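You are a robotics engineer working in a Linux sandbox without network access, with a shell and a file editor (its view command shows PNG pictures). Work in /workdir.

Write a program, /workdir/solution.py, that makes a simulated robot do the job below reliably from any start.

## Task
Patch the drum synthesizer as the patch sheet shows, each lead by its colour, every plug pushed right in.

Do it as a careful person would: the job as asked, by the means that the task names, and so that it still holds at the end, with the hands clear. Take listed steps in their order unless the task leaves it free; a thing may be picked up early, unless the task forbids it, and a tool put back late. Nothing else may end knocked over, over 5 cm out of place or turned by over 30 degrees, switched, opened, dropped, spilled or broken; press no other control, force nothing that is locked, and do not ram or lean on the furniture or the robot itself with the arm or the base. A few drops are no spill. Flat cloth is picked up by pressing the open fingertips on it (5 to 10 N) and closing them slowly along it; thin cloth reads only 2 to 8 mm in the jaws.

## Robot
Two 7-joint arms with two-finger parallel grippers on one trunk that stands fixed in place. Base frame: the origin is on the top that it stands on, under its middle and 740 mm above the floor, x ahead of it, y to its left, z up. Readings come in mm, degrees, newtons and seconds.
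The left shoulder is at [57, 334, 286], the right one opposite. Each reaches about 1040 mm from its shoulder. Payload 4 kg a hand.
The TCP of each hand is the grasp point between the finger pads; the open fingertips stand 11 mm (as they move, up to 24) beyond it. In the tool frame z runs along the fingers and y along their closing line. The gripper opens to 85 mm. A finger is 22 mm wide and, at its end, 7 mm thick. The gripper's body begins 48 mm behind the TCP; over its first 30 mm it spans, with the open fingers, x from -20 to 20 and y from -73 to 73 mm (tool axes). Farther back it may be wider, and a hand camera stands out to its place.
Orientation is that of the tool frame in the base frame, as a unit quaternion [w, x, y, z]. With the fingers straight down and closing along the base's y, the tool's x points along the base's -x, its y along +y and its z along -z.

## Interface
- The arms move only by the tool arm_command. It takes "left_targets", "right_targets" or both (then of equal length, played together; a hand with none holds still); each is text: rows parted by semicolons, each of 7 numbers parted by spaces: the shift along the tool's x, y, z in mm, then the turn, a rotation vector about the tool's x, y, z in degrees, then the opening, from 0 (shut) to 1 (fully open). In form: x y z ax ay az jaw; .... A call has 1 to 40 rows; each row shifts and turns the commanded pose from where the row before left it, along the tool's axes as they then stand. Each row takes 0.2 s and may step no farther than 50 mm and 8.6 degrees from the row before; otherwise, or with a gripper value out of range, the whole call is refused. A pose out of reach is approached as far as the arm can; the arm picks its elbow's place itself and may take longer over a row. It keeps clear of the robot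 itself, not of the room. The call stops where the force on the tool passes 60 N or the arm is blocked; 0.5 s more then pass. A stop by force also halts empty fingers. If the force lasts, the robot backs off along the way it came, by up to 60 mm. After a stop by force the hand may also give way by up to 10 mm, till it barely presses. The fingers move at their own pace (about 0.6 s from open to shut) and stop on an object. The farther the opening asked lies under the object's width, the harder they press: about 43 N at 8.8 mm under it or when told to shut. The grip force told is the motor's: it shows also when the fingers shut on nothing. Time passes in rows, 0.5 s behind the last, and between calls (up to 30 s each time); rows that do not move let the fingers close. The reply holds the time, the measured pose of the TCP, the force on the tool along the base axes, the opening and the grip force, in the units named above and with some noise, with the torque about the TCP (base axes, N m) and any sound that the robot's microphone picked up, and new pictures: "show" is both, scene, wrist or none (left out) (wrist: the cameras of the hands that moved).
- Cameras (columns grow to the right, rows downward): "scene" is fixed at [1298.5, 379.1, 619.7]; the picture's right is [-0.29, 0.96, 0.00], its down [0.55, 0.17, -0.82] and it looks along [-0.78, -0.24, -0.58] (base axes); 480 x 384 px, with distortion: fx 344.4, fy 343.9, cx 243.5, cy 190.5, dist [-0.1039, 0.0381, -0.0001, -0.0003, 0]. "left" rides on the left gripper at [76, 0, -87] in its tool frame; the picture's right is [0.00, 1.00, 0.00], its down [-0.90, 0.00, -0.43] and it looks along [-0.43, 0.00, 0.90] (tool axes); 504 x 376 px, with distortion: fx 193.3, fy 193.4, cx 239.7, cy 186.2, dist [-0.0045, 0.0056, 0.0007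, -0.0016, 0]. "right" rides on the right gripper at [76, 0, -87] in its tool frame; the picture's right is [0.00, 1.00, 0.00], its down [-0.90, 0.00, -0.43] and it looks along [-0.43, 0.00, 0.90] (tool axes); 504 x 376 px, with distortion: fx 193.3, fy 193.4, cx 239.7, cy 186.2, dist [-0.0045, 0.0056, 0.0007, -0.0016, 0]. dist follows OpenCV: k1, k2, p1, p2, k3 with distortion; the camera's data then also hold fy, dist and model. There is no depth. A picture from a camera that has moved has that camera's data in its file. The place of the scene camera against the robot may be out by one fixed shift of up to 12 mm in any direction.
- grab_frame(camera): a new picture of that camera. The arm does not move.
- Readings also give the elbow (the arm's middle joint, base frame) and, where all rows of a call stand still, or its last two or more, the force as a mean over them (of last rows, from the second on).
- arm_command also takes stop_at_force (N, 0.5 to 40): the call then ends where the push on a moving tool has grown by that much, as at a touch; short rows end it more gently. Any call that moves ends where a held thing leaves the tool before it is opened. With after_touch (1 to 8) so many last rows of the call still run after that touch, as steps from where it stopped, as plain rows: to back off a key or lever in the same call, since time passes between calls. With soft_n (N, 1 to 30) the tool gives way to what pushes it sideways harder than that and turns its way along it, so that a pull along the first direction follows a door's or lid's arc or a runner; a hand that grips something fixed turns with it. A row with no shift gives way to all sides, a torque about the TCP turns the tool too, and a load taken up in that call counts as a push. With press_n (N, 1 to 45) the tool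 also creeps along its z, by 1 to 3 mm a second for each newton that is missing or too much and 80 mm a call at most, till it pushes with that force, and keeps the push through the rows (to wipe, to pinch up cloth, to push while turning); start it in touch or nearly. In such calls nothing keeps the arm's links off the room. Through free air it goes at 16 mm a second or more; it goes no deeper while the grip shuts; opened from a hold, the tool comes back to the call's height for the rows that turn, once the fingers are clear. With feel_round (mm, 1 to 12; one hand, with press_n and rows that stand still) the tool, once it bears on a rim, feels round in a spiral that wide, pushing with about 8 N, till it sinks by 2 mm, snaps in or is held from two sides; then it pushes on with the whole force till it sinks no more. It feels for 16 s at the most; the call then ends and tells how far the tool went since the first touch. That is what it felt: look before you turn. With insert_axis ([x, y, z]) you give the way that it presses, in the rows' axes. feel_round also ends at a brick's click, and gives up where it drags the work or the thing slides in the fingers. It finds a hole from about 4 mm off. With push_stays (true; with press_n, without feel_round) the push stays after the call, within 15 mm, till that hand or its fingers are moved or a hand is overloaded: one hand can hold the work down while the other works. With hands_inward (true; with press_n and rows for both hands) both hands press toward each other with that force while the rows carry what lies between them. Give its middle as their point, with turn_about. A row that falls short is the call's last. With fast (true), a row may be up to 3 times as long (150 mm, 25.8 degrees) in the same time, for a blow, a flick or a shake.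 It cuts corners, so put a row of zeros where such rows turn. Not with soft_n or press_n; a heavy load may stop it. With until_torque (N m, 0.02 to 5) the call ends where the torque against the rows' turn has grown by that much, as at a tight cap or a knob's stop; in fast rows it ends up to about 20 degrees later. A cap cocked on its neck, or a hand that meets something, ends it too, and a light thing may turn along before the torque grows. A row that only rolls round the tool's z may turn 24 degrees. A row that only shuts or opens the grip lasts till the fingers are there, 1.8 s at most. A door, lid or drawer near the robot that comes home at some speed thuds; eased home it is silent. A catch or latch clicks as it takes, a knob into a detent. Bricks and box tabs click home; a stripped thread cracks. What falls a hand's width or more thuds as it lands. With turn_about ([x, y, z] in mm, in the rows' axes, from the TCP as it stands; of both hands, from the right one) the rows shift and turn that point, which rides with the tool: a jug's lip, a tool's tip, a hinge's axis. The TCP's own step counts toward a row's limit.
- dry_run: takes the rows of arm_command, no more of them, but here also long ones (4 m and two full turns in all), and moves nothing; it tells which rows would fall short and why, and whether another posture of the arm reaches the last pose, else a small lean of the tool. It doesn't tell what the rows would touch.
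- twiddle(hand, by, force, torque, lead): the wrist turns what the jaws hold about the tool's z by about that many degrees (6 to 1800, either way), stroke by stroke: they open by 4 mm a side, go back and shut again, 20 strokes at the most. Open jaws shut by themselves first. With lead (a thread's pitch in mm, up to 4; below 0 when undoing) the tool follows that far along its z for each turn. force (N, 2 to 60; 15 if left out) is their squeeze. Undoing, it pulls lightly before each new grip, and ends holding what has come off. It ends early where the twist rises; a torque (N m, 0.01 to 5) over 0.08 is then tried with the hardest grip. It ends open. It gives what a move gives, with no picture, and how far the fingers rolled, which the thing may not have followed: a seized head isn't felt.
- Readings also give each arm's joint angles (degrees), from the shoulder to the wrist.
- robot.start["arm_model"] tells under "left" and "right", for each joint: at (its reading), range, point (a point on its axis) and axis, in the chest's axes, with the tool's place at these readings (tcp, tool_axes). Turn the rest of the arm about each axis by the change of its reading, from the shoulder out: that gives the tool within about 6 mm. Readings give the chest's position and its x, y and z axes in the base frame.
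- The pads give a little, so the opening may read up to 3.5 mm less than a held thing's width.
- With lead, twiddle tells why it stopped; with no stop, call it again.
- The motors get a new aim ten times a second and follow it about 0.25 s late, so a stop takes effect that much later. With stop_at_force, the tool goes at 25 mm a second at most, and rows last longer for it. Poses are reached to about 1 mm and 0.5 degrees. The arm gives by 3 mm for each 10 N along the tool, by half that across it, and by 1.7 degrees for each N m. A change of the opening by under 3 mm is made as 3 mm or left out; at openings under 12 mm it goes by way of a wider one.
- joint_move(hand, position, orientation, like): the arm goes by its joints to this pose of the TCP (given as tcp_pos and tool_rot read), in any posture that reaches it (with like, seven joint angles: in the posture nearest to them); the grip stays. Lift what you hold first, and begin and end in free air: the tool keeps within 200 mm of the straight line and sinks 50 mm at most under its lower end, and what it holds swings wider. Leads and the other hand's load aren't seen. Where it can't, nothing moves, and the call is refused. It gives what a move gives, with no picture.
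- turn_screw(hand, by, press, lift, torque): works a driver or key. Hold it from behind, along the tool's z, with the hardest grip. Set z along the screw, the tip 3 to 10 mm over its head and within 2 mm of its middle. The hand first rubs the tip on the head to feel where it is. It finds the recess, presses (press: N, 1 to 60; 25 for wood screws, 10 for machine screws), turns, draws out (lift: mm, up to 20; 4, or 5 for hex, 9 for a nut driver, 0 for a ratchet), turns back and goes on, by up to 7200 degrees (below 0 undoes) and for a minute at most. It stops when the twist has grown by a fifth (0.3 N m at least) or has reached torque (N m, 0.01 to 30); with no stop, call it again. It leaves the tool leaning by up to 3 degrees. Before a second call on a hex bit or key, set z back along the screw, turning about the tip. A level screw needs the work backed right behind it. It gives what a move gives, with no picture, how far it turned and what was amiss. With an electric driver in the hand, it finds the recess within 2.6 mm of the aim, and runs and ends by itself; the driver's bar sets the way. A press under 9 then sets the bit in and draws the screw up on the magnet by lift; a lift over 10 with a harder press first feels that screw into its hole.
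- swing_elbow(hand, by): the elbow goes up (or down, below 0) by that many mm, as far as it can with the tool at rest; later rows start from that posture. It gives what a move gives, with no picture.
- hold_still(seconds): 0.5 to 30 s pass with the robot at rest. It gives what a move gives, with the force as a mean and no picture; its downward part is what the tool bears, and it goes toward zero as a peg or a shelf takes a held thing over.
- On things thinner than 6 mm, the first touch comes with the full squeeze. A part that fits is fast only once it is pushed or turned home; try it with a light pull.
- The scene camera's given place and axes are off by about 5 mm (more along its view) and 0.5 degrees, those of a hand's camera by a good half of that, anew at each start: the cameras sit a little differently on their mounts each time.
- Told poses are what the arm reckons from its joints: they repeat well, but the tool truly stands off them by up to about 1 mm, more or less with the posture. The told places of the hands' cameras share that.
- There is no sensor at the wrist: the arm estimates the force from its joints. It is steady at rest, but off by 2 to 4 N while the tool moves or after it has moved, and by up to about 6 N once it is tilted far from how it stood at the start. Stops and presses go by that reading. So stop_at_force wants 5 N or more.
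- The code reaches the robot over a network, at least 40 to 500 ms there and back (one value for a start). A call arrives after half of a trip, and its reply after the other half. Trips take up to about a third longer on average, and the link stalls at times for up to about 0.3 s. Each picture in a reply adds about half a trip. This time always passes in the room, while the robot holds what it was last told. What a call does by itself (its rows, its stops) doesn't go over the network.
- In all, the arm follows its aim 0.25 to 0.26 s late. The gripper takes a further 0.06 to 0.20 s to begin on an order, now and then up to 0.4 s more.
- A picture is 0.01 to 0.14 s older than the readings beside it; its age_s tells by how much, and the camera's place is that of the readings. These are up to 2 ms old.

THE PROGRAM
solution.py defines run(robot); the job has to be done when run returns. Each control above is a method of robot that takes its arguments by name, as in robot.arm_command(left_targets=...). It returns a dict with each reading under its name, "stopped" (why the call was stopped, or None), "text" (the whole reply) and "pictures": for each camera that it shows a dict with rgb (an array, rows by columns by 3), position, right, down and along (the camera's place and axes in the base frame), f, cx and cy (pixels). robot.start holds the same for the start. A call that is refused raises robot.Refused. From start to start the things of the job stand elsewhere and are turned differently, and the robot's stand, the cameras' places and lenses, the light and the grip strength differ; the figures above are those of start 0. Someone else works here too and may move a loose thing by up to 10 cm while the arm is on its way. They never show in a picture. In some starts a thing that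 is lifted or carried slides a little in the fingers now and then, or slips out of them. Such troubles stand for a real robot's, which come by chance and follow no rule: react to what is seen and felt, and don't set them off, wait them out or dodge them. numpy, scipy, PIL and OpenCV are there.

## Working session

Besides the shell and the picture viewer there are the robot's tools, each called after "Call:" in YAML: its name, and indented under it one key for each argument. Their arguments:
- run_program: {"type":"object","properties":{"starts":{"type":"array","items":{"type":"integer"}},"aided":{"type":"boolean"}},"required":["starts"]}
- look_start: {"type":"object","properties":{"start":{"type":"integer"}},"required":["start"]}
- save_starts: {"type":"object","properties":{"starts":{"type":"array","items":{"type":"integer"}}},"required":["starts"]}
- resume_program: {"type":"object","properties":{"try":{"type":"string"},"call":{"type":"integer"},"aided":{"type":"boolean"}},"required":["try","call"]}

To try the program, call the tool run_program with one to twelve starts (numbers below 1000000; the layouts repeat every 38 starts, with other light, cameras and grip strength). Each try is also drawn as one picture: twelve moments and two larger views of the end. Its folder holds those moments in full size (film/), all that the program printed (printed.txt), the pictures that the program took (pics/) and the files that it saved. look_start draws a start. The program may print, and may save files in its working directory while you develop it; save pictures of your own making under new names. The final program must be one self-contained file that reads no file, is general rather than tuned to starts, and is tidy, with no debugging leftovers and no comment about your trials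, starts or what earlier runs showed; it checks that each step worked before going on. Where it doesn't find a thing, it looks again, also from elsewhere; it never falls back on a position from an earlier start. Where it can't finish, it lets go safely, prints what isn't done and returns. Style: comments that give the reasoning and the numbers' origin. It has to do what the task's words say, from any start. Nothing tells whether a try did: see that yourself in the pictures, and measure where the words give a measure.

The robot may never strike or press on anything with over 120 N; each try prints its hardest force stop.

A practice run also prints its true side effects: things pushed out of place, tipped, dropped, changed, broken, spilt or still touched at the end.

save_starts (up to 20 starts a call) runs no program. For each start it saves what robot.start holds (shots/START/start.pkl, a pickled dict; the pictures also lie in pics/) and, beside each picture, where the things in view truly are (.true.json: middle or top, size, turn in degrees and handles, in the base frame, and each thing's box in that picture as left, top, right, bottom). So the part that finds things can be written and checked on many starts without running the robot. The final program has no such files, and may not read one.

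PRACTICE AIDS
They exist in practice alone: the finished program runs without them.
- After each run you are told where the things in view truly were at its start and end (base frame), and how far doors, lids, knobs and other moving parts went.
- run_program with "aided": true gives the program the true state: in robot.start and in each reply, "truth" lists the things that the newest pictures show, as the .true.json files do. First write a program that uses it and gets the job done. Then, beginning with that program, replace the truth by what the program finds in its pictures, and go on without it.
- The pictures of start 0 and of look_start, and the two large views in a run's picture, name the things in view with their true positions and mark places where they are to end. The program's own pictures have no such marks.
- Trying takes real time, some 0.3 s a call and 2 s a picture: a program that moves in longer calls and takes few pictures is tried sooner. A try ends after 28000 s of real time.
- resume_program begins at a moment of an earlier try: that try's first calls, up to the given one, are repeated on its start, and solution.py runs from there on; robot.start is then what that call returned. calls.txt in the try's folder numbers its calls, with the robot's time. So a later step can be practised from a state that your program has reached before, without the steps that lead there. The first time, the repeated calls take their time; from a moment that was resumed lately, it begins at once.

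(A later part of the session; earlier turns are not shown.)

```bash
cd /workdir; cat src/60_job.py
```

```text
# ---------------------------------------------------------------------------
# The job
# ---------------------------------------------------------------------------

CLEAR_Z = 325.0                     # here the fingertips pass over a loop that stands upright
CARRY_Z = 190.0                     # lower, so that the lead's other plug is dragged less
HOVER = 80.0                        # a pin this far over the panel shows above most cords
LOOK_OPENING = 50.0
COMB_OPENING = 20.0                 # the fingers pass the barrel, a 5 mm cord does not pass between
PRESS_OPENING = 10.5                # they pass the relief and bear on the barrel's shoulder
ENTRY_PUSH, HOME_PUSH = 18.0, 45.0  # N; the first does not slide the plug in the fingers
PROUD = 2.0                         # a cord under the barrel leaves it 4 mm proud


class Job:
    """The arm nearer to the synthesizer does the work. The other one holds its
    camera beside the panel, to see from the side how a plug sits in the fingers."""

    def __init__(self, robot):
        self.robot = robot
        readings = dict(robot.start)
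        self.hand, self.watcher = (Arm(robot, name, readings) for name in ('left', 'right'))
        self.room = self.post = None
        self.patch = {}             # colour: its two jacks
        self.whereabouts = {}       # colour: where to look first for its loose plugs
        self.failures = Counter()   # by colour
        self.home = set()           # the jacks whose plugs were felt to be right in
        self.holding = None         # the colour and the grasp of the plug in the fingers

    @property
    def panel(self):
        return self.room.panel

    @property
    def front(self):
        return self.panel.yaw - 90

    def open_jacks(self, colour):
        return [jack for jack in self.patch[colour] if jack not in self.room.seated]

    # ----- getting about -----

    def move(self, *poses, step=48.0):
        """Follows a path: by feel where a pull on a cord would drag the synthesizer."""
        hand = self.hand
        path = trace([hand.pose, *map(hand.unwound, poses)], step, 8.0)
        tethered = self.holding and self.room.anchors(self.holding[0])
        risky = [bool(tethered) or self.room.among_loops(pose) for pose in [hand.pose, *path]]
        for by_feel, legs in itertools.groupby(zip(path, risky, risky[1:]), lambda leg: leg[1] or leg[2]):
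            stretch = [leg[0] for leg in legs]
            if not by_feel:
                hand.go(*stretch)
            elif not hand.feel(*stretch):
                raise Snag('something holds the hand back')

    def route(self, goal, height, via=()):
        """A clear way up, across and down that the arm can follow, or None."""
        hand = self.hand
        stops = [hand.pose, *map(hand.unwound, [*via, goal])]
        for z in height + np.arange(4) * 60:
            path = [stop.at_height(max(z, stop.p[2])) for stop in stops] + stops[-1:]
            if self.room.clearance(trace(path, 30, 10), hand.opening) > 0:
                return path if hand.reaches(*path) else None
        return None

    def come_down(self, path):
        """Follows a route with the elbow raised for its last leg, to pass over the sheet."""
        self.move(*path[:-1])
        self.hand.lift_elbow()
        self.move(path[-1])

    def empty_route(self, goal):
        """An empty hand goes over the loops rather than through them."""
        middle = trace([self.hand.pose, self.hand.unwound(goal)])
        crossing = any(self.room.among_loops(pose.at_height(max(pose.p[2], CARRY_Z))) for pose in middle[2:-2])
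        return crossing and self.route(goal, CLEAR_Z) or self.route(goal, CARRY_Z - 40)

    def withdraw(self):
        """Rises out of the cords. One that has caught is given slack and shaken off."""
        hand = self.hand
        for swing, tilt in ((40, -20), (-80, 35), (90, -35), (-120, 20), (70, 0), (0, 0)):
            low = hand.pose.moved(UP * 30)
            # Over a far jack the wrist has to lean toward the robot to get up so high.
            out = heading(hand.outward(low.p))
            leaning = np.clip(low.pitch + 25 * np.sign(out @ heading(low.yaw)), -40, 60)
            tops = [Pose(low.at_height(max(CLEAR_Z, low.p[2])).p - out * back, low.yaw, pitch)
                    for back in (0, 30, 60, 100, 150) for pitch in (low.pitch, leaning)]
            top = next((top for top in tops if self.room.clearance([top], hand.opening) > 0
                        and hand.reaches(low, top)), low)
            try:
                return self.move(low, top)
            except Snag:
                here = hand.pose
                slack = here.moved(0.3 * (self.panel.middle - here.p)).at_height(max(here.p[2] - 50, PANEL_Z + 75))
                note('  hooked', here.p, hand.force)
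                hand.feel(slack, slack._replace(yaw=here.yaw + swing, pitch=np.clip(here.pitch + tilt, -35, 35)))
        raise Snag('the hand is caught in a cord')

    def look_from(self, place, yaw, pitch):
        """A picture with the camera at this place."""
        self.hand.opening = FULL_OPENING
        path = self.empty_route(Pose.placing(CAMERA, place, yaw, pitch))
        if path is None:
            raise Trouble('no clear way within reach')
        self.move(*path)
        return self.hand.picture()

    # ----- the survey -----

    def scene(self):
        view = View('scene', self.robot.grab_frame(camera='scene')['pictures']['scene'])
        view.hide(self.hand.parts() + self.watcher.parts())
        return view

    def find_panel(self, view):
        """Finds the synthesizer roughly, and brings both arms to it."""
        _, panel = search_panel(view, (500, 0), 600, range(0, 360, 4), 4)
        if panel is None:
            raise Trouble('the synthesizer is not in view')
        self.room = Room(panel)
        self.hand, self.watcher = sorted((self.hand, self.watcher),
                                         key=lambda arm: np.linalg.norm(arm.shoulder - panel.middle))
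        # The watcher stands as far round toward the panel's front as it reaches.
        home = yaw_of(self.watcher.shoulder - panel.middle)
        sign = np.sign(wrap(self.front - home))
        for swing, distance in ((75, 290), (65, 310), (55, 330), (40, 330)):
            bearing = home + sign * swing
            self.post = Pose.placing(CAMERA, panel.middle * (1, 1, 0) + heading(bearing) * distance + UP * 240,
                                     bearing + sign * 155, 70)
            if self.watcher.unfold(self.rest):
                break
        else:
            raise Trouble('no place beside the synthesizer is within reach')
        if not self.hand.unfold(Pose.placing(CAMERA, panel.place(50, 60, 400), self.front - 90, 15)):
            raise Trouble('the synthesizer is out of reach')

    @property
    def rest(self):
        """Where the watcher waits, out of the way of the hand and the cords."""
        return self.post.moved(UP * 70 - heading(self.post.yaw) * 120)

    def side_view(self):
        self.watcher.opening = FULL_OPENING
        self.watcher.go(self.post)
        view = self.watcher.picture()
        self.watcher.go(self.rest)
        return view

    def calibrate(self):
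        """Fixes the panel's pose and both cameras' mounts from views at several angles."""
        views = [self.look_from(self.panel.place(84, 60, 290), self.front - 90, 15)]
        score, panel = search_panel(views[0], self.panel.middle, 60, self.panel.yaw + np.arange(-8, 8.1), 2)
        if score < 0.4:
            raise Trouble('the synthesizer is not where it seemed to be')
        self.room = Room(panel)
        views += [self.side_view(), self.look_from(panel.place(-50, 60, 230), self.front - 90, -20),
                  self.look_from(panel.place(84, 40, 270), self.front, 20)]
        arms = self.hand, self.watcher
        for reach in (8, 3.5):
            sightings = [(view, jacks) for view in views if len(jacks := spot_jacks(view, panel, reach)) >= 4]
            if len(sightings) < 2:
                raise Trouble('the jacks were seen in too few pictures')
            panel, mounts, miss = adjust(panel, sightings, [arm.name for arm in arms])
        if miss > 0.6:
            raise Trouble('the pictures of the panel do not agree')
        self.room = Room(panel)
        for arm in arms:
            arm.mount = arm.mount + mounts[arm.name]
            arm.gains = arm.gains * white_balance([view for view in views if view.name == arm.name], panel)
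        note('panel', score, panel.origin, panel.yaw, mounts, miss)

    def read_sheet(self):
        looks = [functools.partial(self.look_from, self.panel.place(u, 0, z), self.front, -25)
                 for u, z in ((-220, 380), (-170, 340))]
        for look in (looks[0], self.scene, looks[1], self.scene):
            with contextlib.suppress(Trouble):
                view = look()
                score, sheet = search_sheet(view, self.panel)
                if score > 0.5:
                    self.room.sheet, self.patch = sheet, read_patch(view, sheet)
                    return
        raise Trouble('the patch sheet could not be read')

    def survey(self):
        view = View('scene', self.robot.start['pictures']['scene'])
        for attempt in range(3):
            for arm in (self.hand, self.watcher):
                # Even after the 50 mm that a move by the joints may sink, this is above the sheet.
                arm.call(arm.rows_along([arm.pose.at_height(max(arm.p[2], 380 + 40 * attempt))]))
            try:
                self.find_panel(self.scene() if attempt else view)
                self.calibrate()
                return self.read_sheet()
            except Trouble as trouble:
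                note('survey', trouble)
                if attempt == 2:
                    raise

    def follow_panel(self, views):
        """Sets the panel and the views right by the empty jacks, for it may have been shifted."""
        empty = [jack for jack in JACKS if jack not in self.room.seated]

        def guesses():
            yield self.panel, 4
            yield self.panel, 12
            for view in views:
                yield search_panel(view, self.panel.middle, 130, self.panel.yaw + np.arange(-40, 41, 2), 3)[1], 8

        for guess, reach in guesses():
            sightings = [(view, jacks) for view in views if guess and (jacks := spot_jacks(view, guess, reach, empty))]
            if len({jack for _, jacks in sightings for jack in jacks}) >= 3:
                panel, _, miss = adjust(guess, sightings)
                note('  follow', reach, [len(j) for _, j in sightings], self.room.board.local(panel.middle)[:2] - DRAWING_MIDDLE, panel.yaw - self.room.board.yaw, miss)
                if miss < 0.6:
                    self.room.panel = panel
                    return True
        note('  follow failed')
        return False

    # ----- finding plugs -----

    def plugs_in(self, view, colour):
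        """The loose plugs of a colour; on the panel only if there is none beside it."""
        room = self.room
        view.hide([room.sheet.corners] + [room.block(((u - 9, v - 9, PANEL_Z), (u + 9, v + 9, PANEL_Z + 38)))
                                          for u, v in (JACK_PITCH * jack for jack in room.seated)])
        beside = copy.copy(view)
        beside.seen = view.seen.copy()
        beside.hide([room.block(CASE)])
        return search_plugs(beside, colour, room.ground) or search_plugs(view, colour, room.ground)

    def overlook(self, u, v):
        """A picture from above a place. A far place needs a hand that leans back more."""
        for pitch in (20, 35, 50):
            try:
                return self.look_from(self.panel.place(u, v - pitch - 25, 280), self.front, pitch)
            except Snag:
                raise
            except Trouble:
                continue
        return None

    def look_across(self, plug):
        """A picture of a plug's side, which shows how it slopes; best from away from the case."""
        side = level_frame(plug)[1]
        places = [plug.middle + sign * side * 150 + UP * height for height in (220, 270) for sign in (1, -1)]
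        places.sort(key=lambda place: place[2] - np.linalg.norm((place - self.panel.middle)[:2]) / 10)
        for place in places:
            sight = plug.middle - place
            # The camera looks 25 degrees behind the fingers, which hide the picture's lower part.
            pitch = np.degrees(np.arctan2(sight @ self.panel.front, -sight[2])) + 15
            try:
                return [self.look_from(place, self.front, pitch)]
            except Snag:
                raise
            except Trouble:
                continue
        return []

    def take_stock(self):
        """Notes where the leads lie, from a picture on each side of the synthesizer."""
        for place in ((330, 0), (-200, 110)):
            view = self.overlook(*place)
            if view:
                view.hide([self.room.block(CASE)])
                for colour in self.patch:
                    known = self.room.lying.get(colour, [])
                    self.room.lying[colour] = known if len(known) == 2 else (self.plugs_in(view, colour) + known)[:2]
        self.whereabouts = {colour: np.mean([plug.middle for plug in plugs], 0)
                            for colour, plugs in self.room.lying.items() if plugs}
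        note('stock', {c: [self.panel.local(p.middle)[:2].round().tolist() for p in P] for c, P in self.room.lying.items()})

    def find(self, colour):
        """Looks for the loose plugs of a lead, first where they last were."""
        room = self.room
        middle = self.panel.local(self.whereabouts.get(colour, self.panel.middle))[:2]
        places = [(-170, 110), (330, 20), (84, 70), (-170, -30), (330, -130), (300, 150), (84, 190), (-330, 110)]
        places.sort(key=lambda place: np.linalg.norm(place - middle))
        # A seated lead has drawn its other plug nearer.
        places.insert(0, np.clip(middle, (-150 if room.anchors(colour) else -230, -130), (340, 150)))
        for place in places:
            view = self.overlook(*place)
            guesses = self.plugs_in(view, colour)[:len(self.open_jacks(colour))] if view else []
            if guesses:
                views = [view, *self.look_across(guesses[0])]
                fits = [locate_plug(views, colour, guess, room.ground, 2) for guess in guesses]
                note('  seen', colour, [(self.panel.local(p.middle).round(), round(wrap(yaw_of(p.axis) - self.front)), round(np.degrees(np.arcsin(-p.axis[2]))), e.sum(1)) for p, e in fits])
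                room.lying[colour] = [plug for plug, evidence in fits if convincing(evidence[0])]
                if room.lying[colour]:
                    self.whereabouts[colour] = room.lying[colour][-1].middle
                    return room.lying[colour]
        room.lying[colour] = []
        raise Trouble(f'no loose {colour} plug is in sight')

    # ----- taking and laying down -----
< truncated lines 298-300 >
..., and turn it into line."""
        pose = grasp.pose(plug)
        above = pose.moved(UP * 60)
        return (self.room.clearance(trace([above, pose], 15), GRIP_OPENING, plug) > 0
                and self.room.clearance([above], LOOK_OPENING, plug) > 0
                and self.room.sheet.distance(self.hand.forearm(pose)).min() > 65)

    def yaws_for(self, held, jack):
        """The turns of the hand in which it can enter a plug, best first."""
        place = self.panel.jack(jack)
        # Across the watcher's line of sight, and leaning toward the robot.
        bearing, outward = yaw_of(self.post.p - place), self.hand.outward(place)
        best = max((bearing - 75, bearing + 75), key=lambda yaw: abs(wrap(yaw - outward)))
        poses = [upright(held, place - UP * (PIN - 8), best + swing) for swing in range(-45, 61, 15)]
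        poses = [pose for pose in poses if self.room.clearance([pose], GRIP_OPENING) > 0]
        poses.sort(key=lambda pose: abs(pose.yaw - best) - 3 * self.room.cord_clearance(pose))
        return [pose.yaw for pose in poses]

    def direct_grasps(self, plug, jack):
        """The grasps from which a plug can go into its jack, best first."""
        grasps = [Grasp(lean, skew, False) for lean in (63, 58, 53, 48, 44) for skew in (0, 10, -10, 20, -20, 28, -28)]
        grasps.sort(key=lambda grasp: abs(grasp.skew) - 1.5 * grasp.lean)
        return (grasp for grasp in grasps if self.fits(grasp, plug) and self.yaws_for(grasp.held(), jack))

    def staging_grasps(self, plug):
        grasps = [Grasp(lean, skew, flipped) for lean in (0, 20, 40) for flipped in (False, True)
                  for skew in (0, 15, -15, 28, -28)]
        grasps.sort(key=lambda grasp: abs(grasp.skew) + abs(grasp.lean - 20) / 4)
        return (grasp for grasp in grasps if self.fits(grasp, plug))

    def first_in_reach(self, grasps, plug):
        """The first grasp that the arm reaches with a few degrees to spare, and the way there."""
        for grasp in itertools.islice(grasps, 12):
            pose = grasp.pose(plug)
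            path = self.empty_route(pose.moved(UP * 60))
            if path and self.hand.reaches(*path, pose._replace(yaw=pose.yaw - 6), pose._replace(yaw=pose.yaw + 6)):
                return grasp, path
        return None

    def take(self, colour, plug, grasp, path):
        """Goes over a plug, looks again in case it was moved, and takes it up."""
        hand, room = self.hand, self.room
        self.come_down(path)
        others = [other for other in room.lying[colour] if other is not plug]
        seen, evidence = fit_plug([hand.picture()], colour, plug, level_frame(plug), (3, 3, 0.1, 5, 0.1))
        note('take', colour, self.panel.local(seen.middle), seen.axis * 100, seen.middle - plug.middle, evidence.sum(1), grasp)
        if not convincing(evidence[0]):
            raise Trouble('the plug is no longer where it was')
        room.lying[colour] = others + [seen]
        pose = grasp.pose(seen)
        if room.clearance([pose], GRIP_OPENING, seen) < -2:
            raise Trouble('there is no room for the hand')
        hand.opening = GRIP_OPENING
        self.move(pose.moved(UP * 45), pose.moved(UP * 24), step=20)
        self.lower(pose)
        hand.set_fingers(0)
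        note('  grip', hand.width, hand.reading('finger_force'), hand.p - pose.p, hand.force)
        if not self.gripping():
            self.hand.set_fingers(GRIP_OPENING)
            raise Trouble('the fingers did not close on the barrel')
        self.holding = colour, grasp
        room.lying[colour] = []
        self.move(hand.pose.moved(UP * 70), step=25)
        self.check_grip()

    def lower(self, pose):
        """Comes down by feel; ending a cord's thickness short will do."""
        self.hand.feel(pose, step=5)
        if np.linalg.norm(self.hand.p - pose.p) > 5:
            raise Trouble('the hand did not get down')

    def gripping(self):
        return abs(self.hand.width - 2 * RADIUS) < 2.5

    def check_grip(self):
        if not self.gripping():
            self.whereabouts[self.holding[0]] = self.hand.p
            self.let_go()
            raise Trouble('the plug has left the fingers')

    def let_go(self, opening=GRIP_OPENING):
        self.hand.set_fingers(opening)
        self.holding = None

    def lay_down(self):
        """Lays the held plug down near by, where it can be taken the right way."""
        (colour, grasp), room, here = self.holding, self.room, self.hand.pose
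        anchors = room.anchors(colour)
        spots = []
        for u, v in itertools.product((-150, -175, -200, -230, 310, 340), (150, 120, 90, 60, 30, 0)):
            place = self.panel.place(u, v)
            # A seated lead draws its plug back and turns it, unless it points away already.
            axis = unit((place - anchors[0]) * (1, 1, 0)) if anchors else self.panel.front
            spot = Plug(np.r_[place[:2], room.ground(place) + RADIUS], axis)
            if all(np.linalg.norm(spot.tail - anchor) < CORD - 70 for anchor in anchors):
                spots.append(spot)
        spots.sort(key=lambda spot: np.linalg.norm((spot.middle - here.p)[:2]))
        level = grasp._replace(skew=0)
        for spare, spot in itertools.product((30, 0), spots):
            recoiled = spot._replace(middle=spot.middle - spare * spot.axis)
            if (room.gap(np.linspace(spot.tip, spot.tail, 8)) > 20 and self.fits(level, spot)
                    and self.fits(Grasp(48, 0, False), recoiled)):
                pose = level.pose(spot)
                path = self.route(pose.moved(UP * 25), 90)
                if path:
                    note('  lay', self.panel.local(spot.middle), wrap(yaw_of(spot.axis) - self.front))
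                    self.come_down(path)
                    self.hand.feel(pose, step=5)
                    self.let_go()
                    self.whereabouts[colour] = spot.middle
                    return self.move(self.hand.pose.moved(UP * 60), step=20)
        raise Trouble('there is no free place to lay the plug')

    # ----- plugging in -----

    def carry(self, jack, held, yaws):
        """Brings the held plug upright over its jack; gives the turn of the hand."""
        hand, place = self.hand, self.panel.jack(jack)
        anchors = self.room.anchors(self.holding[0])
        for yaw in yaws:
            goal = hand.unwound(upright(held, place + UP * HOVER, yaw))
            # Passing the lead's seated plug on the wrong side would wind the cord round the hand.
            ways = [[]]
            for anchor, sign in itertools.product(anchors, (1, -1)):
                aside = anchor + unit(np.cross(UP, goal.p - hand.p)) * sign * 70
                ways.append([Pose(aside, *np.mean([hand.pose[1:], goal[1:]], 0))])
            ways.sort(key=lambda via: sum(winding([hand.pose, *via, goal], anchor) > 200 for anchor in anchors))
            for height in (CARRY_Z, CARRY_Z + 60, CARRY_Z + 120):
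                path = self.route(goal, height, ways[0])
                if not (path and hand.reaches(*path, upright(held, place - UP * 40, yaw))):
                    break
                note('  carry', jack, yaw, height, len(ways[0]), [winding([hand.pose, *path], a) for a in anchors])
                try:
                    self.move(*path, step=30)
                    return yaw
                except Snag:
                    self.check_grip()
                    hand.feel(hand.pose.moved(unit((path[0].p - hand.p) * (1, 1, 0) + UP) * 30))
        raise Trouble('there is no way to the jack')

    def measure(self, colour, held):
        """The held plug in the tool frame, from both cameras, each set right by the jacks."""
        hand = self.hand
        self.check_grip()
        views = [hand.picture(), self.side_view()]
        self.follow_panel(views)
        guess = held.in_base(hand.p, hand.R)
        # Flat pads let the plug slide and turn between them, but not across them.
        closing = hand.R[:, 1]
        frame = np.array([guess.axis, closing, np.cross(guess.axis, closing)])
        plug, evidence = fit_plug(views, colour, guess, frame, (3, 0.7, 3, 0.7, 8))
        note('  held', colour, frame @ (plug.middle - guess.middle), np.degrees(frame[1:] @ plug.axis), (evidence * 100).round(), plug.middle, plug.axis * 100)
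        return plug.in_tool(hand.p, hand.R)

    def enter(self, jack, held, yaw):
        """Feels the pin into the jack; gives how deep it went, or None if it missed."""
        hand, place = self.hand, self.panel.jack(jack)
        pose = upright(held, place + UP * 4, yaw)
        with contextlib.suppress(Snag):
            self.move(pose.moved(UP * 30), pose, step=15)
        if np.linalg.norm(hand.p - pose.p) > 8:
            return None
        self.check_grip()
        for width in (4, 6):
            hand.feel(pose)
            why = hand.call([STILL] * 2, press_n=ENTRY_PUSH, feel_round=width, insert_axis=(-UP @ hand.R).tolist())
            miss = held.in_base(hand.p, hand.R).tip - place
            note('  entry', jack, pose.pitch, miss, turn_between(pose.R, hand.R), hand.force, hand.heard, why)
            # Sliding off a cord sinks the pin too, but not below the panel.
            if miss[2] < -7:
                return -miss[2]
        return None

    def insert(self, jack):
        colour, grasp = self.holding
        held = grasp.held()
        yaws = self.yaws_for(held, jack)
        for _ in range(3):
            yaw = self.carry(jack, held, yaws)
            held = self.measure(colour, held)
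            depth = self.enter(jack, held, yaw)
            if depth:
                self.let_go(COMB_OPENING)
                self.room.seated[jack] = colour
                return self.push_home(jack, yaw, PIN - depth)
            yaws.sort(key=lambda other: abs(other - yaw) < 20)
        raise Trouble('the pin does not find the jack')

    # ----- pushing home -----

    def astride(self, jack, yaw, height, shift=0.0, pitch=0.0):
        """The pose with a fingertip on each side of a jack, so high over the panel."""
        place = self.panel.jack(jack) + UP * height + heading(yaw) * shift
        return Pose.placing((0, 0, fingertip(self.hand.opening)), place, yaw, pitch)

    def press(self, over, proud):
        """Presses on the barrel's shoulder; gives how far the plug then stands proud."""
        hand = self.hand
        hand.feel(over(BARREL + proud + 5))
        hand.set_fingers(PRESS_OPENING)
        width = hand.width
        why = hand.call([STILL] * 8, press_n=HOME_PUSH)
        proud = hand.p[2] - over(BARREL).p[2]
        note('  press', proud, width, hand.width, (hand.p - over(0).p)[:2], hand.force, hand.heard, why)
        hand.go(over(BARREL + proud + 4))
        hand.call(hand.rows_along([over(BARREL - 8)], step=2), stop_at_force=TOUCH)
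        proud = hand.p[2] - over(BARREL).p[2]
        note('  touch', proud, hand.force)
        hand.go(over(BARREL + proud + 4))
        hand.set_fingers(COMB_OPENING)
        return proud

    def comb(self, over, sign):
        """Sweeps the fingers along the panel past a plug, to push out a cord that lies under it."""
        hand = self.hand
        hand.feel(over(BARREL + 10), over(BARREL + 10, -20 * sign))
        hand.feel(over(-3, -20 * sign), step=5)
        height = max(hand.p[2] - over(0).p[2], 0) + 1.5
        hand.go(over(height, -20 * sign))
        got = hand.feel(over(height, 14 * sign), step=3)
        note('  comb', sign, height, got, hand.force)
        hand.feel(over(height), over(BARREL + 10))

    def push_home(self, jack, yaw, proud):
        """Presses an entered plug right in, combing in four directions if it stays proud."""
        hand = self.hand
        across = yaw + 90 * np.sign(wrap(hand.outward(self.panel.jack(jack)) - yaw))
        for turned, sign in ((yaw, 0), (yaw, -1), (yaw, 1), (across, 1), (across, -1), (yaw, -1), (yaw, 1)):
            # The press itself gives by 14 mm; a far jack is reached with a slight lean.
            for pitch in (0, -6, 6, -12, 12):
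                over = functools.partial(self.astride, jack, turned, pitch=pitch)
                if hand.reaches(over(BARREL + 30), over(0, -20), over(0, 20)):
                    break
            else:
                continue
            if sign:
                self.comb(over, sign)
            proud = self.press(over, proud)
            if proud < -10:
                del self.room.seated[jack]
                raise Trouble('the plug is not in its jack')
            if proud < PROUD:
                self.home.add(jack)
                break
        hand.feel(self.astride(jack, yaw, BARREL + 15))
        self.withdraw()

    # ----- the whole -----

    def plug_one(self, colour):
        """Brings one plug of a lead a step nearer to its jack."""
        # The nearer plug goes first, to the nearer jack, so that the other is dragged least.
        plugs = sorted(self.find(colour), key=lambda plug: np.linalg.norm(plug.middle - self.panel.middle))
        jack = min(self.open_jacks(colour), key=lambda jack: np.linalg.norm(self.panel.jack(jack) - plugs[0].middle))
        self.hand.opening = LOOK_OPENING
        for plug in plugs:
            plan = self.first_in_reach(self.direct_grasps(plug, jack), plug)
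            if plan:
                self.take(colour, plug, *plan)
                return self.insert(jack)
        for plug in plugs:
            plan = self.first_in_reach(self.staging_grasps(plug), plug)
            if plan:
                self.take(colour, plug, *plan)
                return self.lay_down()
        raise Trouble(f'no {colour} plug can be taken')

    def recover(self):
        """Leaves the hand empty and clear of everything."""
        if self.holding:
            try:
                self.check_grip()
                self.lay_down()
            except Trouble as trouble:
                note('  recover', trouble)
                self.let_go()
        with contextlib.suppress(Trouble):
            self.withdraw()

    def next_colour(self):
        def order(colour):
            u = self.panel.local(self.whereabouts.get(colour, self.panel.place(1000, 0)))[0]
            return self.failures[colour] // 2, len(self.open_jacks(colour)), u > 0, abs(u)

        todo = [colour for colour in self.patch if self.open_jacks(colour) and self.failures[colour] < 4]
        return min(todo, key=order, default=None)

    def prepare(self):
        self.survey()
        self.take_stock()

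    def work(self):
        for _ in range(30):
            colour = self.next_colour()
            if colour is None:
                break
            try:
                self.plug_one(colour)
            except Trouble as trouble:
                note('TROUBLE', colour, trouble)
                self.failures[colour] += 1
                self.recover()
        self.recover()


def run(robot):
    job = Job(robot)
    job.prepare()
    job.work()
    print(len(job.room.seated), 'seated', len(job.home), 'home')
```

```bash
cd /workdir; sed -n 292,305p src/60_job.py; for f in dev/rec.py dev/mkstate.py dev/x1.py dev/lim.py dev/mock.py dev/off.py dev/h2.py dev/held.py dev/t_held.py dev/why.py dev/n.sh dev/calls.py dev/pics.py; do echo "#### $f"; cat $f; done; ls runs; du -sh runs
```

```text
                    self.whereabouts[colour] = room.lying[colour][-1].middle
                    return room.lying[colour]
        room.lying[colour] = []
        raise Trouble(f'no loose {colour} plug is in sight')

    # ----- taking and laying down -----

    def fits(self, grasp, plug):
        """Whether the hand can come straight down onto a plug, and turn it into line."""
        pose = grasp.pose(plug)
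        above = pose.moved(UP * 60)
        return (self.room.clearance(trace([above, pose], 15), GRIP_OPENING, plug) > 0
                and self.room.clearance([above], LOOK_OPENING, plug) > 0
                and self.room.sheet.distance(self.hand.forearm(pose)).min() > 65)
#### dev/rec.py


import pickle as _pk, time as _tm, traceback as _tb, base64 as _b64, zlib as _zl
_R=[None]
def note(*a):
    def f(x):
        if isinstance(x,(float,np.floating)): return '%.2f'%x
        return str(x).replace('array','').replace('\n',' ').replace('np.float64','')
    r=_R[0];print('#%d %.0fs'%(r.n,r.t) if r else '',*[f(x) for x in a],flush=True)
class _Rec:
    def __init__(s,robot):
        s._r=robot;s.start=robot.start;s.Refused=robot.Refused;s._f=open('log.pkl','wb');s._put('start',{},robot.start);s.n=0;s.t=0;_R[0]=s
    def _put(s,n,k,r): _pk.dump((n,k,r),s._f);s._f.flush()
    def __getattr__(s,n):
        f=getattr(s._r,n)
        def g(**k):
            s.n+=1
            try: r=f(**k)
            except s.Refused as e: s._put(n,k,{'refused':str(e)});raise
            s.t=r.get('time',s.t);s._put(n,k,r);return r
        return g
def _pan(p): return (p.origin.tolist(),float(p.yaw))
def _dump(j):
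    r=j.room
    return dict(panel=_pan(r.panel),board=_pan(r.board),sheet=(r.sheet.origin.tolist(),float(r.sheet.yaw),float(r.sheet.lean)),seated=dict(r.seated),
      lying={c:[(p.middle.tolist(),p.axis.tolist()) for p in P] for c,P in r.lying.items()},post=(j.post.p.tolist(),float(j.post.yaw),float(j.post.pitch)),
      patch=j.patch,where={c:p.tolist() for c,p in j.whereabouts.items()},failures=dict(j.failures),home=sorted(j.home),
      arms=[(a.name,a.mount.tolist(),a.gains.tolist(),float(a.opening)) for a in (j.hand,j.watcher)])
def _load(j,d):
    r=j.room=Room(Panel(*d['panel']));r.board=Panel(*d['board']);r.sheet=Sheet(*d['sheet']);r.seated=d['seated']
    r.lying={c:[Plug(np.array(a),np.array(b)) for a,b in P] for c,P in d['lying'].items()};j.post=Pose(np.array(d['post'][0]),*d['post'][1:])
    j.patch=d['patch'];j.whereabouts={c:np.array(p) for c,p in d['where'].items()};j.failures.update(d['failures']);j.home=set(d['home'])
    for a,(n,m,g,o) in zip((j.hand,j.watcher),d['arms']): a.mount=np.array(m);a.gains=np.array(g,np.float32);a.opening=o
_STATE=None
_plug_one=Job.plug_one
def _po(j,colour):
    open('states.txt','a').write('%d %s %r\n'%(_R[0].n,colour,_dump(j)));note('=== step',colour)
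    return _plug_one(j,colour)
Job.plug_one=_po
_prep=Job.prepare
Job.prepare=lambda j:_load(j,_STATE) if _STATE else _prep(j)
_run=run
def run(robot):
    np.set_printoptions(precision=1,suppress=True,linewidth=250)
    import sys,io
    out=sys.stdout;sys.stdout=open('notes.txt','w')
    t=_tm.time();c=_tm.process_time()
    try: _run(_Rec(robot))
    except Exception: print(_tb.format_exc())
    finally:
        sys.stdout.close();sys.stdout=out;lines=open('notes.txt').read().splitlines()
        print(sum('TROUBLE' in l for l in lines),'troubles;',' / '.join(l for l in lines if not l.startswith('#'))[-400:],'; real %.0f cpu %.0f'%(_tm.time()-t,_tm.process_time()-c))
#### dev/mkstate.py
import sys
# mkstate.py run call -> /tmp/state.py with the state saved at that call
for l in open(f'/workdir/runs/{sys.argv[1]}/states.txt'):
    if l.split(' ',1)[0]==sys.argv[2]: open('/tmp/state.py','w').write('_STATE='+l.split(' ',2)[2]);print('ok',l.split(' ',2)[1]);break
else: print('no such state')
#### dev/x1.py

def _x(j):
    h=j.hand;w=j.watcher;P=j.panel;h.opening=14
    w.opening=85;w.go(j.post._replace(pitch=100).moved(UP*40))
    cam=w.pose.to_base(CAMERA);d=heading(w.pose.yaw)
    for k,(yaw,pitch) in enumerate(((90,0),(135,0),(180,0),(-90,0),(-90,25))):
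        pose=Pose.placing((0,0,-100),cam+d*260+UP*20,w.pose.yaw+yaw,pitch)
        try: h.go(pose)
        except Trouble as t: note(t)
        w.picture()
Job.work=_x
#### dev/lim.py
_nc=Job.next_colour
Job.next_colour=lambda j:_nc(j) if len(j.room.seated)<2 and sum(j.failures.values())<2 else None
#### dev/mock.py
"""kinematic mock for shaking out exceptions: perception replaced by made-up plugs"""
exec(open('/workdir/dev/off.py').read())
def note(*a): print(*[str(x)[:60] for x in a][:6])
st=shot(0)
class Mock:
    class Refused(Exception): pass
    def __init__(s): s.start=st;s.rd={k:v for k,v in st.items() if k.startswith(('left','right'))};s.t=0
    def out(s,**k): return dict(s.rd,text='',stopped=None,**k)
    def dry_run(s,**k): return {'text':'ok'}
    def arm_command(s,**k):
        n='left' if 'left_targets' in k else 'right'
        p=np.array(s.rd[n+'_tcp_pos'],float);R=Rotation.from_quat(s.rd[n+'_tool_rot'],scalar_first=True).as_matrix()
        rows=np.array([r.split() for r in k[n+'_targets'].split(';')],float);assert len(rows)<=40
        for r in rows:
            assert np.linalg.norm(r[:3])<=50 and np.linalg.norm(r[3:6])<=8.6,r
            p=p+R@r[:3];R=R@turn(r[3:6]);s.t+=max(0.2,np.linalg.norm(r[:3])/25 if 'stop_at_force' in k else 0)
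        s.t+=0.5
        if 'feel_round' in k: p[2]-=20
        elif 'press_n' in k: p[2]=61+28+24
        if k.get('stop_at_force') and rows[0,2]>1.5 and abs(rows[-1,6]*85-10.5)<.1: p[2]=61+28+24
        s.rd[n+'_tcp_pos']=p;s.rd[n+'_tool_rot']=Rotation.from_matrix(R).as_quat(scalar_first=True);s.rd[n+'_gripper_width']=rows[-1,6]*85 or 14
        return s.out()
    def joint_move(s,hand,position,orientation,like): s.rd[hand+'_tcp_pos']=position;s.rd[hand+'_tool_rot']=orientation;return s.out()
    def swing_elbow(s,**k): return s.out()
    def grab_frame(s,camera): return s.out(pictures=st['pictures'])
m=Mock();j=Job(m);j.find_panel(View('scene',st['pictures']['scene']));P=j.panel
j.room.sheet=Sheet(P.place(-200,-270,165),P.yaw,30)
j.patch={'red':[(0,0),(1,0)],'blue':[(1,2),(2,0)],'yellow':[(1,1),(3,0)],'green':[(2,1),(3,1)],'white':[(0,1),(2,3)],'purple':[(2,2),(3,3)]}
S={'red':[[269,-134],[287,-191]],'white':[[390,64],[415,9]],'yellow':[[-276,145],[-238,99]],'blue':[[-87,99],[-125,145]],'green':[[-162,99],[-200,145]],'purple':[[-351,145],[-313,99]]}
def mk(u,v,a=0): p=P.place(u,v);return Plug(np.r_[p[:2],j.room.ground(p)+7],heading(j.front+a))
def search_plugs(view,c,g): return [mk(*x) for x in S[c]] if not j.room.anchors(c) else [mk(-105,60,-70) if S[c][0][0]<0 else mk(303,-139,114)]
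def fit_plug(views,c,g,*a): return g,np.ones((len(views),8))
j.take_stock();j.work();print(len(j.home),m.t)
#### dev/off.py
"""offline helpers"""
import sys,glob,pickle,json,numpy as np
sys.path.insert(0,'/workdir/dev')
from lg import load
src=''.join(open(f).read() for f in sorted(glob.glob('/workdir/src/*.py')))
open('/tmp/lib_sol.py','w').write(src)
exec(compile(src,'/tmp/lib_sol.py','exec'))
def note(*a): pass
np.set_printoptions(precision=1,suppress=True,linewidth=200)
class Fake:
    class Refused(Exception): pass
    def __init__(s,start): s.start=start
def shot(n): return pickle.load(open(f'/workdir/shots/{n}/start.pkl','rb'))
def states(run): return [(int(l.split(' ',2)[0]),l.split(' ',2)[1],eval(l.split(' ',2)[2])) for l in open(f'/workdir/runs/{run}/states.txt')]
def views_of(run):
    """start, {call: view}, room; calibrated as the run was"""
    L=load('/workdir/runs/'+run);rd=dict(L[0][2]);arms={n:Arm(Fake(L[0][2]),n,rd) for n in ('left','right')};out={}
    d=states(run)[0][2];cal={n:(np.array(g,np.float32),np.array(m)) for n,m,g,o in d['arms']}
    for i,(n,k,r) in enumerate(L):
        if n=='dry_run' or 'refused' in r: continue
        rd.update(r)
        if n=='grab_frame':
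            c=k['camera'];v=View(c,r['pictures'][c],*cal.get(c,()));v.call=i;v.truth=r.get('truth');v.rd=dict(rd)
            if c in arms: v.hide(arms[c].parts())
            out[i]=v
    room=Room(Panel(*d['panel']));room.sheet=Sheet(*d['sheet'])
    return L[0][2],out,room
def notes(run): return open(f'/workdir/runs/{run}/notes.txt').read().splitlines()
#### dev/h2.py
exec(open('/workdir/dev/held.py').read())
def evid(view,layers,middles,axes,K=0.25,D=0.8):
    sight = middles - view.position
    pixel = np.linalg.norm(sight, axis=1)[:, None, None] / view.lens['f']
    sight = unit(sight); side = unit(np.cross(axes, sight)); ahead = np.cross(sight, side); near = np.cross(axes, side)
    def at(along, across):
        along, across = (a.ravel()[:, None] for a in np.broadcast_arrays(along, across))
        return middles[:, None] + along * axes[:, None] + across * side[:, None]
    def edge(points, outward):
        if outward.ndim==2: outward=outward[:,None]
        inner, outer = (view.sample(layers[0], points + outward * pixel * k) for k in (-D, D))
        step = inner[..., :3] - outer[..., :3]
        step = np.linalg.norm(step - 0.6 * step.mean(-1, keepdims=True), axis=-1)
        return np.mean(step / (step + K), 1)
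    half=14
    def arc(lim,a): 
        an=np.radians(np.linspace(-lim,lim,7))[:,None];return np.sin(an)*side[:,None]+np.cos(an)*a[:,None]
    F=[edge(at(half,0)+arc(60,near)*7,ahead),edge(at(-half,0)+arc(45,near)*7,ahead),edge(at(-half,0)+arc(40,near)*4.4,ahead),
       edge(at(half+PIN-PIN_RADIUS,0)+arc(50,ahead)*PIN_RADIUS,arc(50,ahead))]
    for s in (-1,1):
        F+=[edge(at(np.linspace(-12,12,9),s*7),side),edge(at(half+np.linspace(8,26,9),s*PIN_RADIUS),side)]
    both=np.array([[-1.],[1.]])
    F+=[np.mean(view.sample(layers[1], at(-half - np.linspace(4, RELIEF - 2, 3), both))[...,1],1)]
    return np.array(F)
def fit(c,W,spread=(3,.8,2,1.5,5),P=0.03):
    v=c['views'][0];layers=plug_layers(v,c['colour']);g=c['guess'];frame=c['frame'];spread=np.array(spread,float);random=np.random.default_rng(0)
    plugs=lambda x:(g.middle+x[:,:3]@frame,unit(g.axis+np.radians(x[:,3:])@frame[1:]))
    mean,cover=np.zeros(5),np.diag((1.3*spread)**2)
    for count in (3000,1000,600,400,300,300,200,200,200,200):
        x=random.multivariate_normal(mean,cover,count)
        sc=W@evid(v,layers,*plugs(x))-P*np.sum((x/spread)**2,1)
        best=x[np.argsort(sc)[-30:]];mean,cover=best.mean(0),1.3*np.cov(best.T)+0.1*cover
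    m,a=plugs(mean[None]);return Plug(m[0],a[0]),evid(v,layers,m,a)[:,0],mean
if __name__=='__main__':
    C=[c for c in cases() if c['T']];E=[];ims=[]
    W=np.array([1,1,1,1,.5,1,.5,1,1])
    for c in C:
        p,e,x=fit(c,W);v=c['views'][0];T=np.array(c['T']['centre']);s=unit(T-v.position);y=c['frame'][1];n=np.cross(s,y)
        err=p.middle+p.axis*10-T;ge=c['guess'].middle+c['guess'].axis*10-T
        # true tip: on the fitted tip's ray, 34 from the true centre (moved onto the fitted centre's ray)
        Tc=p.middle+p.axis*10-s*(err@s);r=unit(p.tip-v.position);b=r@(Tc-v.position);d=b+np.sqrt(max(34**2-((Tc-v.position)@(Tc-v.position)-b*b),0));tip=v.position+r*d
        tl=np.degrees(np.arccos(-unit(tip-Tc)[2]))
        E.append([err@s,err@y,err@n,ge@s,(p.tip-tip)@c['frame'][2],(c['guess'].tip-tip)@c['frame'][2]])
        print(c['run'][9:],c['call'],c['colour'],x,'err los,y,n; guess los; tip h; guess tip h',np.array(E[-1]),'tilt %.0f %.0f %d'%(np.degrees(np.arccos(-p.axis[2])),tl,c['T']['tilt']),(e*100).round().astype(int))
    E=np.array(E);print(np.median(E,0),1.48*np.median(np.abs(E-np.median(E,0)),0))
#### dev/held.py
exec(open('/workdir/dev/off.py').read())
def cases(path='/tmp/held.pkl'):
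    out=[]
    for c in pickle.load(open(path,'rb')):
        vs=[]
        for d in c['views']:
            v=View.__new__(View);v.__dict__=d;v.rgb=v.rgb.astype(np.float32);v.seen=v.seen.astype(np.float32);vs.append(v)
        c['views']=vs;c['guess']=Plug(*c['guess']);c['plug']=Plug(*c['plug']);c['panel']=Panel(c['panel']['origin'],c['panel']['yaw']);out.append(c)
    return out
def crop(v,centre,half,plugs=(),size=320,gamma=0.7):
    c=v.project(centre).round();x0,y0=c-half
    im=cv2.getRectSubPix((255*np.clip(v.rgb/255,0,1)**gamma).astype(np.uint8),(2*half+1,2*half+1),tuple(map(float,c)))[:,:,::-1]
    im=cv2.resize(im,(size,size),interpolation=cv2.INTER_CUBIC);s=size/(2*half+1)
    for p,col in zip(plugs,((0,255,255),(255,0,255))):
        side=unit(np.cross(p.axis,p.middle-v.position))
        for a,r in ((44,0),(40,3.1),(28,3.1),(16,3.1),(14,7),(0,7),(-14,7)):
            for sg in (-1,1): cv2.circle(im,tuple(((v.project(p.middle+p.axis*a+side*r*sg)-(x0,y0)+0.5)*s).round().astype(int)),1,col,-1)
    return im
def sheet(ims,cols):
    ims=list(ims)
    while len(ims)%cols: ims.append(ims[0]*0)
    cv2.imwrite('/workdir/v/a.png',np.vstack([np.hstack(ims[i:i+cols]) for i in range(0,len(ims),cols)]))
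#### dev/t_held.py
exec(open('/workdir/dev/off.py').read())
import re
def vecs(l): return [np.array(x.replace(',',' ').split(),float) for x in re.findall(r'\[([^\[\]]*)\]',l)]
cases=[]
for run in sys.argv[1:]:
    st,B,room=views_of(run);calls=sorted(B);grasp=None
    for l in notes(run):
        w=l.split()
        if len(w)<3: continue
        if w[2]=='take': grasp=eval(l[l.index('Grasp('):])
        if w[2]=='held':
            c=int(w[0][1:]);cs=[k for k in calls if k<=c][-2:];views=[B[k] for k in cs]
            hand=Arm(Fake(st),'left',views[0].rd);V=vecs(l);plug=Plug(V[-2],unit(V[-1]))
            guess=grasp.held().in_base(hand.p,hand.R)
            closing=hand.R[:,1];frame=np.array([guess.axis,closing,np.cross(guess.axis,closing)])
            T=[t for v in views for t in (v.truth or []) if 'plug' in t['name'] and t['centre'][2]>130]
            T=T[0] if T else None
            cases.append(dict(run=run,call=c,colour=w[3],views=views,guess=guess,frame=frame,plug=plug,T=T,p=hand.p,R=hand.R,lean=grasp.lean,panel=room.panel))
            if T: print(run,c,w[3],grasp.lean,'err',frame@(plug.middle+plug.axis*10-T['centre']),'guess err',frame@(guess.middle+guess.axis*10-T['centre']),'tilt fit %.0f guess %.0f'%(np.degrees(np.arccos(-plug.axis[2])),np.degrees(np.arccos(-guess.axis[2]))),T['tilt'])
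            else: print(run,c,w[3],'no truth')
print(cases[0]['T'])
for c in cases:
    for v in c['views']: v.rgb=v.rgb.astype(np.float16);v.lens={k:x for k,x in v.lens.items() if k!='rgb'};v.seen=v.seen.astype(np.uint8)
pickle.dump([{k:([x.__dict__ for x in v] if k=='views' else tuple(v) if isinstance(v,Plug) else v.__dict__ if k=='panel' else v) for k,v in c.items()} for c in cases],open('/tmp/held.pkl','wb'))
#### dev/why.py
exec(open('/workdir/dev/off.py').read())
exec(open('/workdir/dev/rec.py').read().split('_STATE=None')[0].split('def _pan')[1].join(['def _pan','']))
def job_at(run,c):
    L=load('/workdir/runs/'+run);rd=dict(L[0][2])
    for n,k,r in L[1:c+1]:
        if n!='dry_run' and 'refused' not in r: rd.update(r)
    rd['arm_model']=L[0][2]['arm_model']
    j=Job(Fake(rd));S=states(run);_load(j,[s for s in S if s[0]>c][0][2]);return j
if __name__=='__main__':
    j=job_at(sys.argv[1],int(sys.argv[2]));col=sys.argv[3];j.hand.opening=50;j.hand.reaches=lambda *a:True
    print(j.hand.pose,j.room.clearance([j.hand.pose],50),{c:[j.panel.local(p.middle).round() for p in P] for c,P in j.room.lying.items()})
    for plug in j.room.lying[col]:
        for name,G in (('direct',j.direct_grasps(plug,j.open_jacks(col)[0])),('stage',j.staging_grasps(plug))):
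            G=list(G);print(name,len(G),[(tuple(g),j.empty_route(g.pose(plug).moved(UP*60)) is not None) for g in G[:6]])
#### dev/n.sh
#!/bin/bash
# n.sh run first last [exclude-regex]
awk -v a=$2 -v b=$3 '{n=substr($1,2)+0} n>=a&&n<=b' runs/$1/notes.txt | grep -v -E "${4:-elbow}" | sed -e 's/, dtype=float32//g' -e 's/stopped in row . (left hand): //' -e 's/; the commanded pose is now the measured one//' -e 's/(left hand): //' -e 's/the force on the tool changed by as much/F/' -e 's/it sank and bears again, or is held from two sides/sank/' -e 's/  */ /g' | cut -c1-${5:-200}
#### dev/calls.py
import sys;sys.path.insert(0,'/workdir/dev')
from lg import load
import numpy as np
np.set_printoptions(precision=0,suppress=True)
L=load('/workdir/runs/'+sys.argv[1])
for i in range(int(sys.argv[2]),min(len(L),int(sys.argv[3])+1)):
    n,k,r=L[i]
    if n=='dry_run':
        if 'short' in r['text']: print(i,'dry',r['text'][28:130])
        continue
    if n=='grab_frame': print(i,'pic',k['camera']);continue
    if 'refused' in r: print(i,n,r);continue
    h='right' if 'right_targets' in k or k.get('hand')=='right' else 'left'
    print(i,n[:5],h,k.get(h+'_targets','').count(';')+1,r['time'],np.array(r[h+'_tcp_pos']),'F',np.array(r[h+'_force']),r[h+'_gripper_width'],np.array(r[h+'_joint angles']) if len(sys.argv)>4 else '',(r['stopped'] or '')[:90],[l[:100] for l in r['text'].splitlines() if l.startswith('heard') or 'reach' in l or 'went' in l] or '')
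#### dev/pics.py
import sys;sys.path.insert(0,'/workdir/dev')
from lg import load
import cv2,numpy as np
# pics.py run first last [cols scale] : montage of pictures by call number; or run list a,b,c
run=sys.argv[1];L=load('/workdir/runs/'+run)
if ',' in sys.argv[2]: idx=[int(x) for x in sys.argv[2].split(',') if x];rest=sys.argv[3:]
else: idx=range(int(sys.argv[2]),min(len(L),int(sys.argv[3])+1));rest=sys.argv[4:]
cols,sc=(int(rest[0]),float(rest[1])) if rest else (4,0.95);ims=[]
for i in idx:
    n,k,r=L[i]
    for name,p in r.get('pictures',{}).items():
        c=np.zeros((384,504,3),np.uint8);im=p['rgb'][:,:,::-1];c[:im.shape[0],:im.shape[1]]=im
        c=cv2.resize(c,None,fx=sc,fy=sc,interpolation=cv2.INTER_CUBIC);cv2.putText(c,f'{i} {name}',(5,18),0,0.55,(0,255,255),2);ims.append(c)
while len(ims)%cols: ims.append(ims[0]*0)
cv2.imwrite('/workdir/v/a.png',np.vstack([np.hstack(ims[i:i+cols]) for i in range(0,len(ims),cols)]))
003_start0
004_start0
005_start0
006_start0
007_start0
007_start10
007_start19
007_start4
008_start10
008_start19
008_start4
009_start0
010_start0
011_start0
012_start0
013_start0
014_start0
015_start0
016_start0
017_start0
017_start19
018_start0
018_start10
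018_start19
018_start25
018_start31
018_start4
019_start0
020_start0
950M	runs
```

```bash
cd /workdir; ls shots | wc -l; cat dev/geo.py | head -30; python dev/geo.py 2>&1 | tail -45; for r in runs/018*; do echo $r $(tail -2 $r/notes.txt | cut -c1-80) $(cat $r/printed.txt | head -3| cut -c1-200); done
```

```text
38
import pickle,numpy as np,cv2
np.set_printoptions(precision=2,suppress=True,linewidth=170)
def K(p): return np.array([[p['f'],0,p['cx']],[0,p['fy'],p['cy']],[0,0,1]])
def ray(p,uv):
    x=cv2.undistortPoints(np.array([[uv]],float),K(p),np.array(p['dist'],float))[0,0]
    d=p['right']*x[0]+p['down']*x[1]+p['along']; return d/np.linalg.norm(d)
def tri(obs):
    A=0;b=0
    for p,uv in obs:
        d=ray(p,uv);M=np.eye(3)-np.outer(d,d);A=A+M;b=b+M@p['position']
    return np.linalg.solve(A,b)
def onz(p,uv,z):
    d=ray(p,uv);return p['position']+d*(z-p['position'][2])/d[2]
def proj(p,X):
    X=np.asarray(X,float);c=(X-p['position'])@np.array([p['right'],p['down'],p['along']]).T
    x=c[...,0]/c[...,2];y=c[...,1]/c[...,2];r=x*x+y*y;k1,k2,p1,p2,k3=p['dist']
    g=1+k1*r+k2*r*r
    return np.stack([p['f']*(x*g+2*p1*x*y+p2*(r+2*x*x))+p['cx'],p['fy']*(y*g+p1*(r+2*y*y)+2*p2*x*y)+p['cy']],-1)
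def ortho(p,o,u,v,ur,vr,res):
    a=np.arange(ur[0],ur[1],res);b=np.arange(vr[0],vr[1],res)
    X=np.asarray(o)+a[None,:,None]*u+b[:,None,None]*v
    m=proj(p,X).astype(np.float32)
    return cv2.remap(p['rgb'],m[...,0],m[...,1],cv2.INTER_CUBIC)
def ld(f): return pickle.load(open(f,'rb'))
runs/018_start0 #733 1387s TROUBLE red the hand did not get down 10 seated 8 home 12 troubles; 10 seated 8 home ; real 2805 cpu 79
runs/018_start10 #514 891s TROUBLE white the hand did not get down 7 seated 5 home 18 troubles; 7 seated 5 home ; real 1762 cpu 56
runs/018_start19 #744 1456s TROUBLE blue no blue plug can be taken 4 seated 4 home 20 troubles; 4 seated 4 home ; real 2351 cpu 128
runs/018_start25 #1078 1672s lay [-175. 0. 18.] -90.00 2 seated 2 home 9 troubles; 2 seated 2 home ; real 3355 cpu 81
runs/018_start31 #816 1841s TROUBLE yellow the hand did not get down 8 seated 5 home 18 troubles; 8 seated 5 home ; real 3299 cpu 82
runs/018_start4 #900 1560s TROUBLE yellow the hand did not get down 7 seated 7 home 18 troubles; 7 seated 7 home ; real 2968 cpu 113
```

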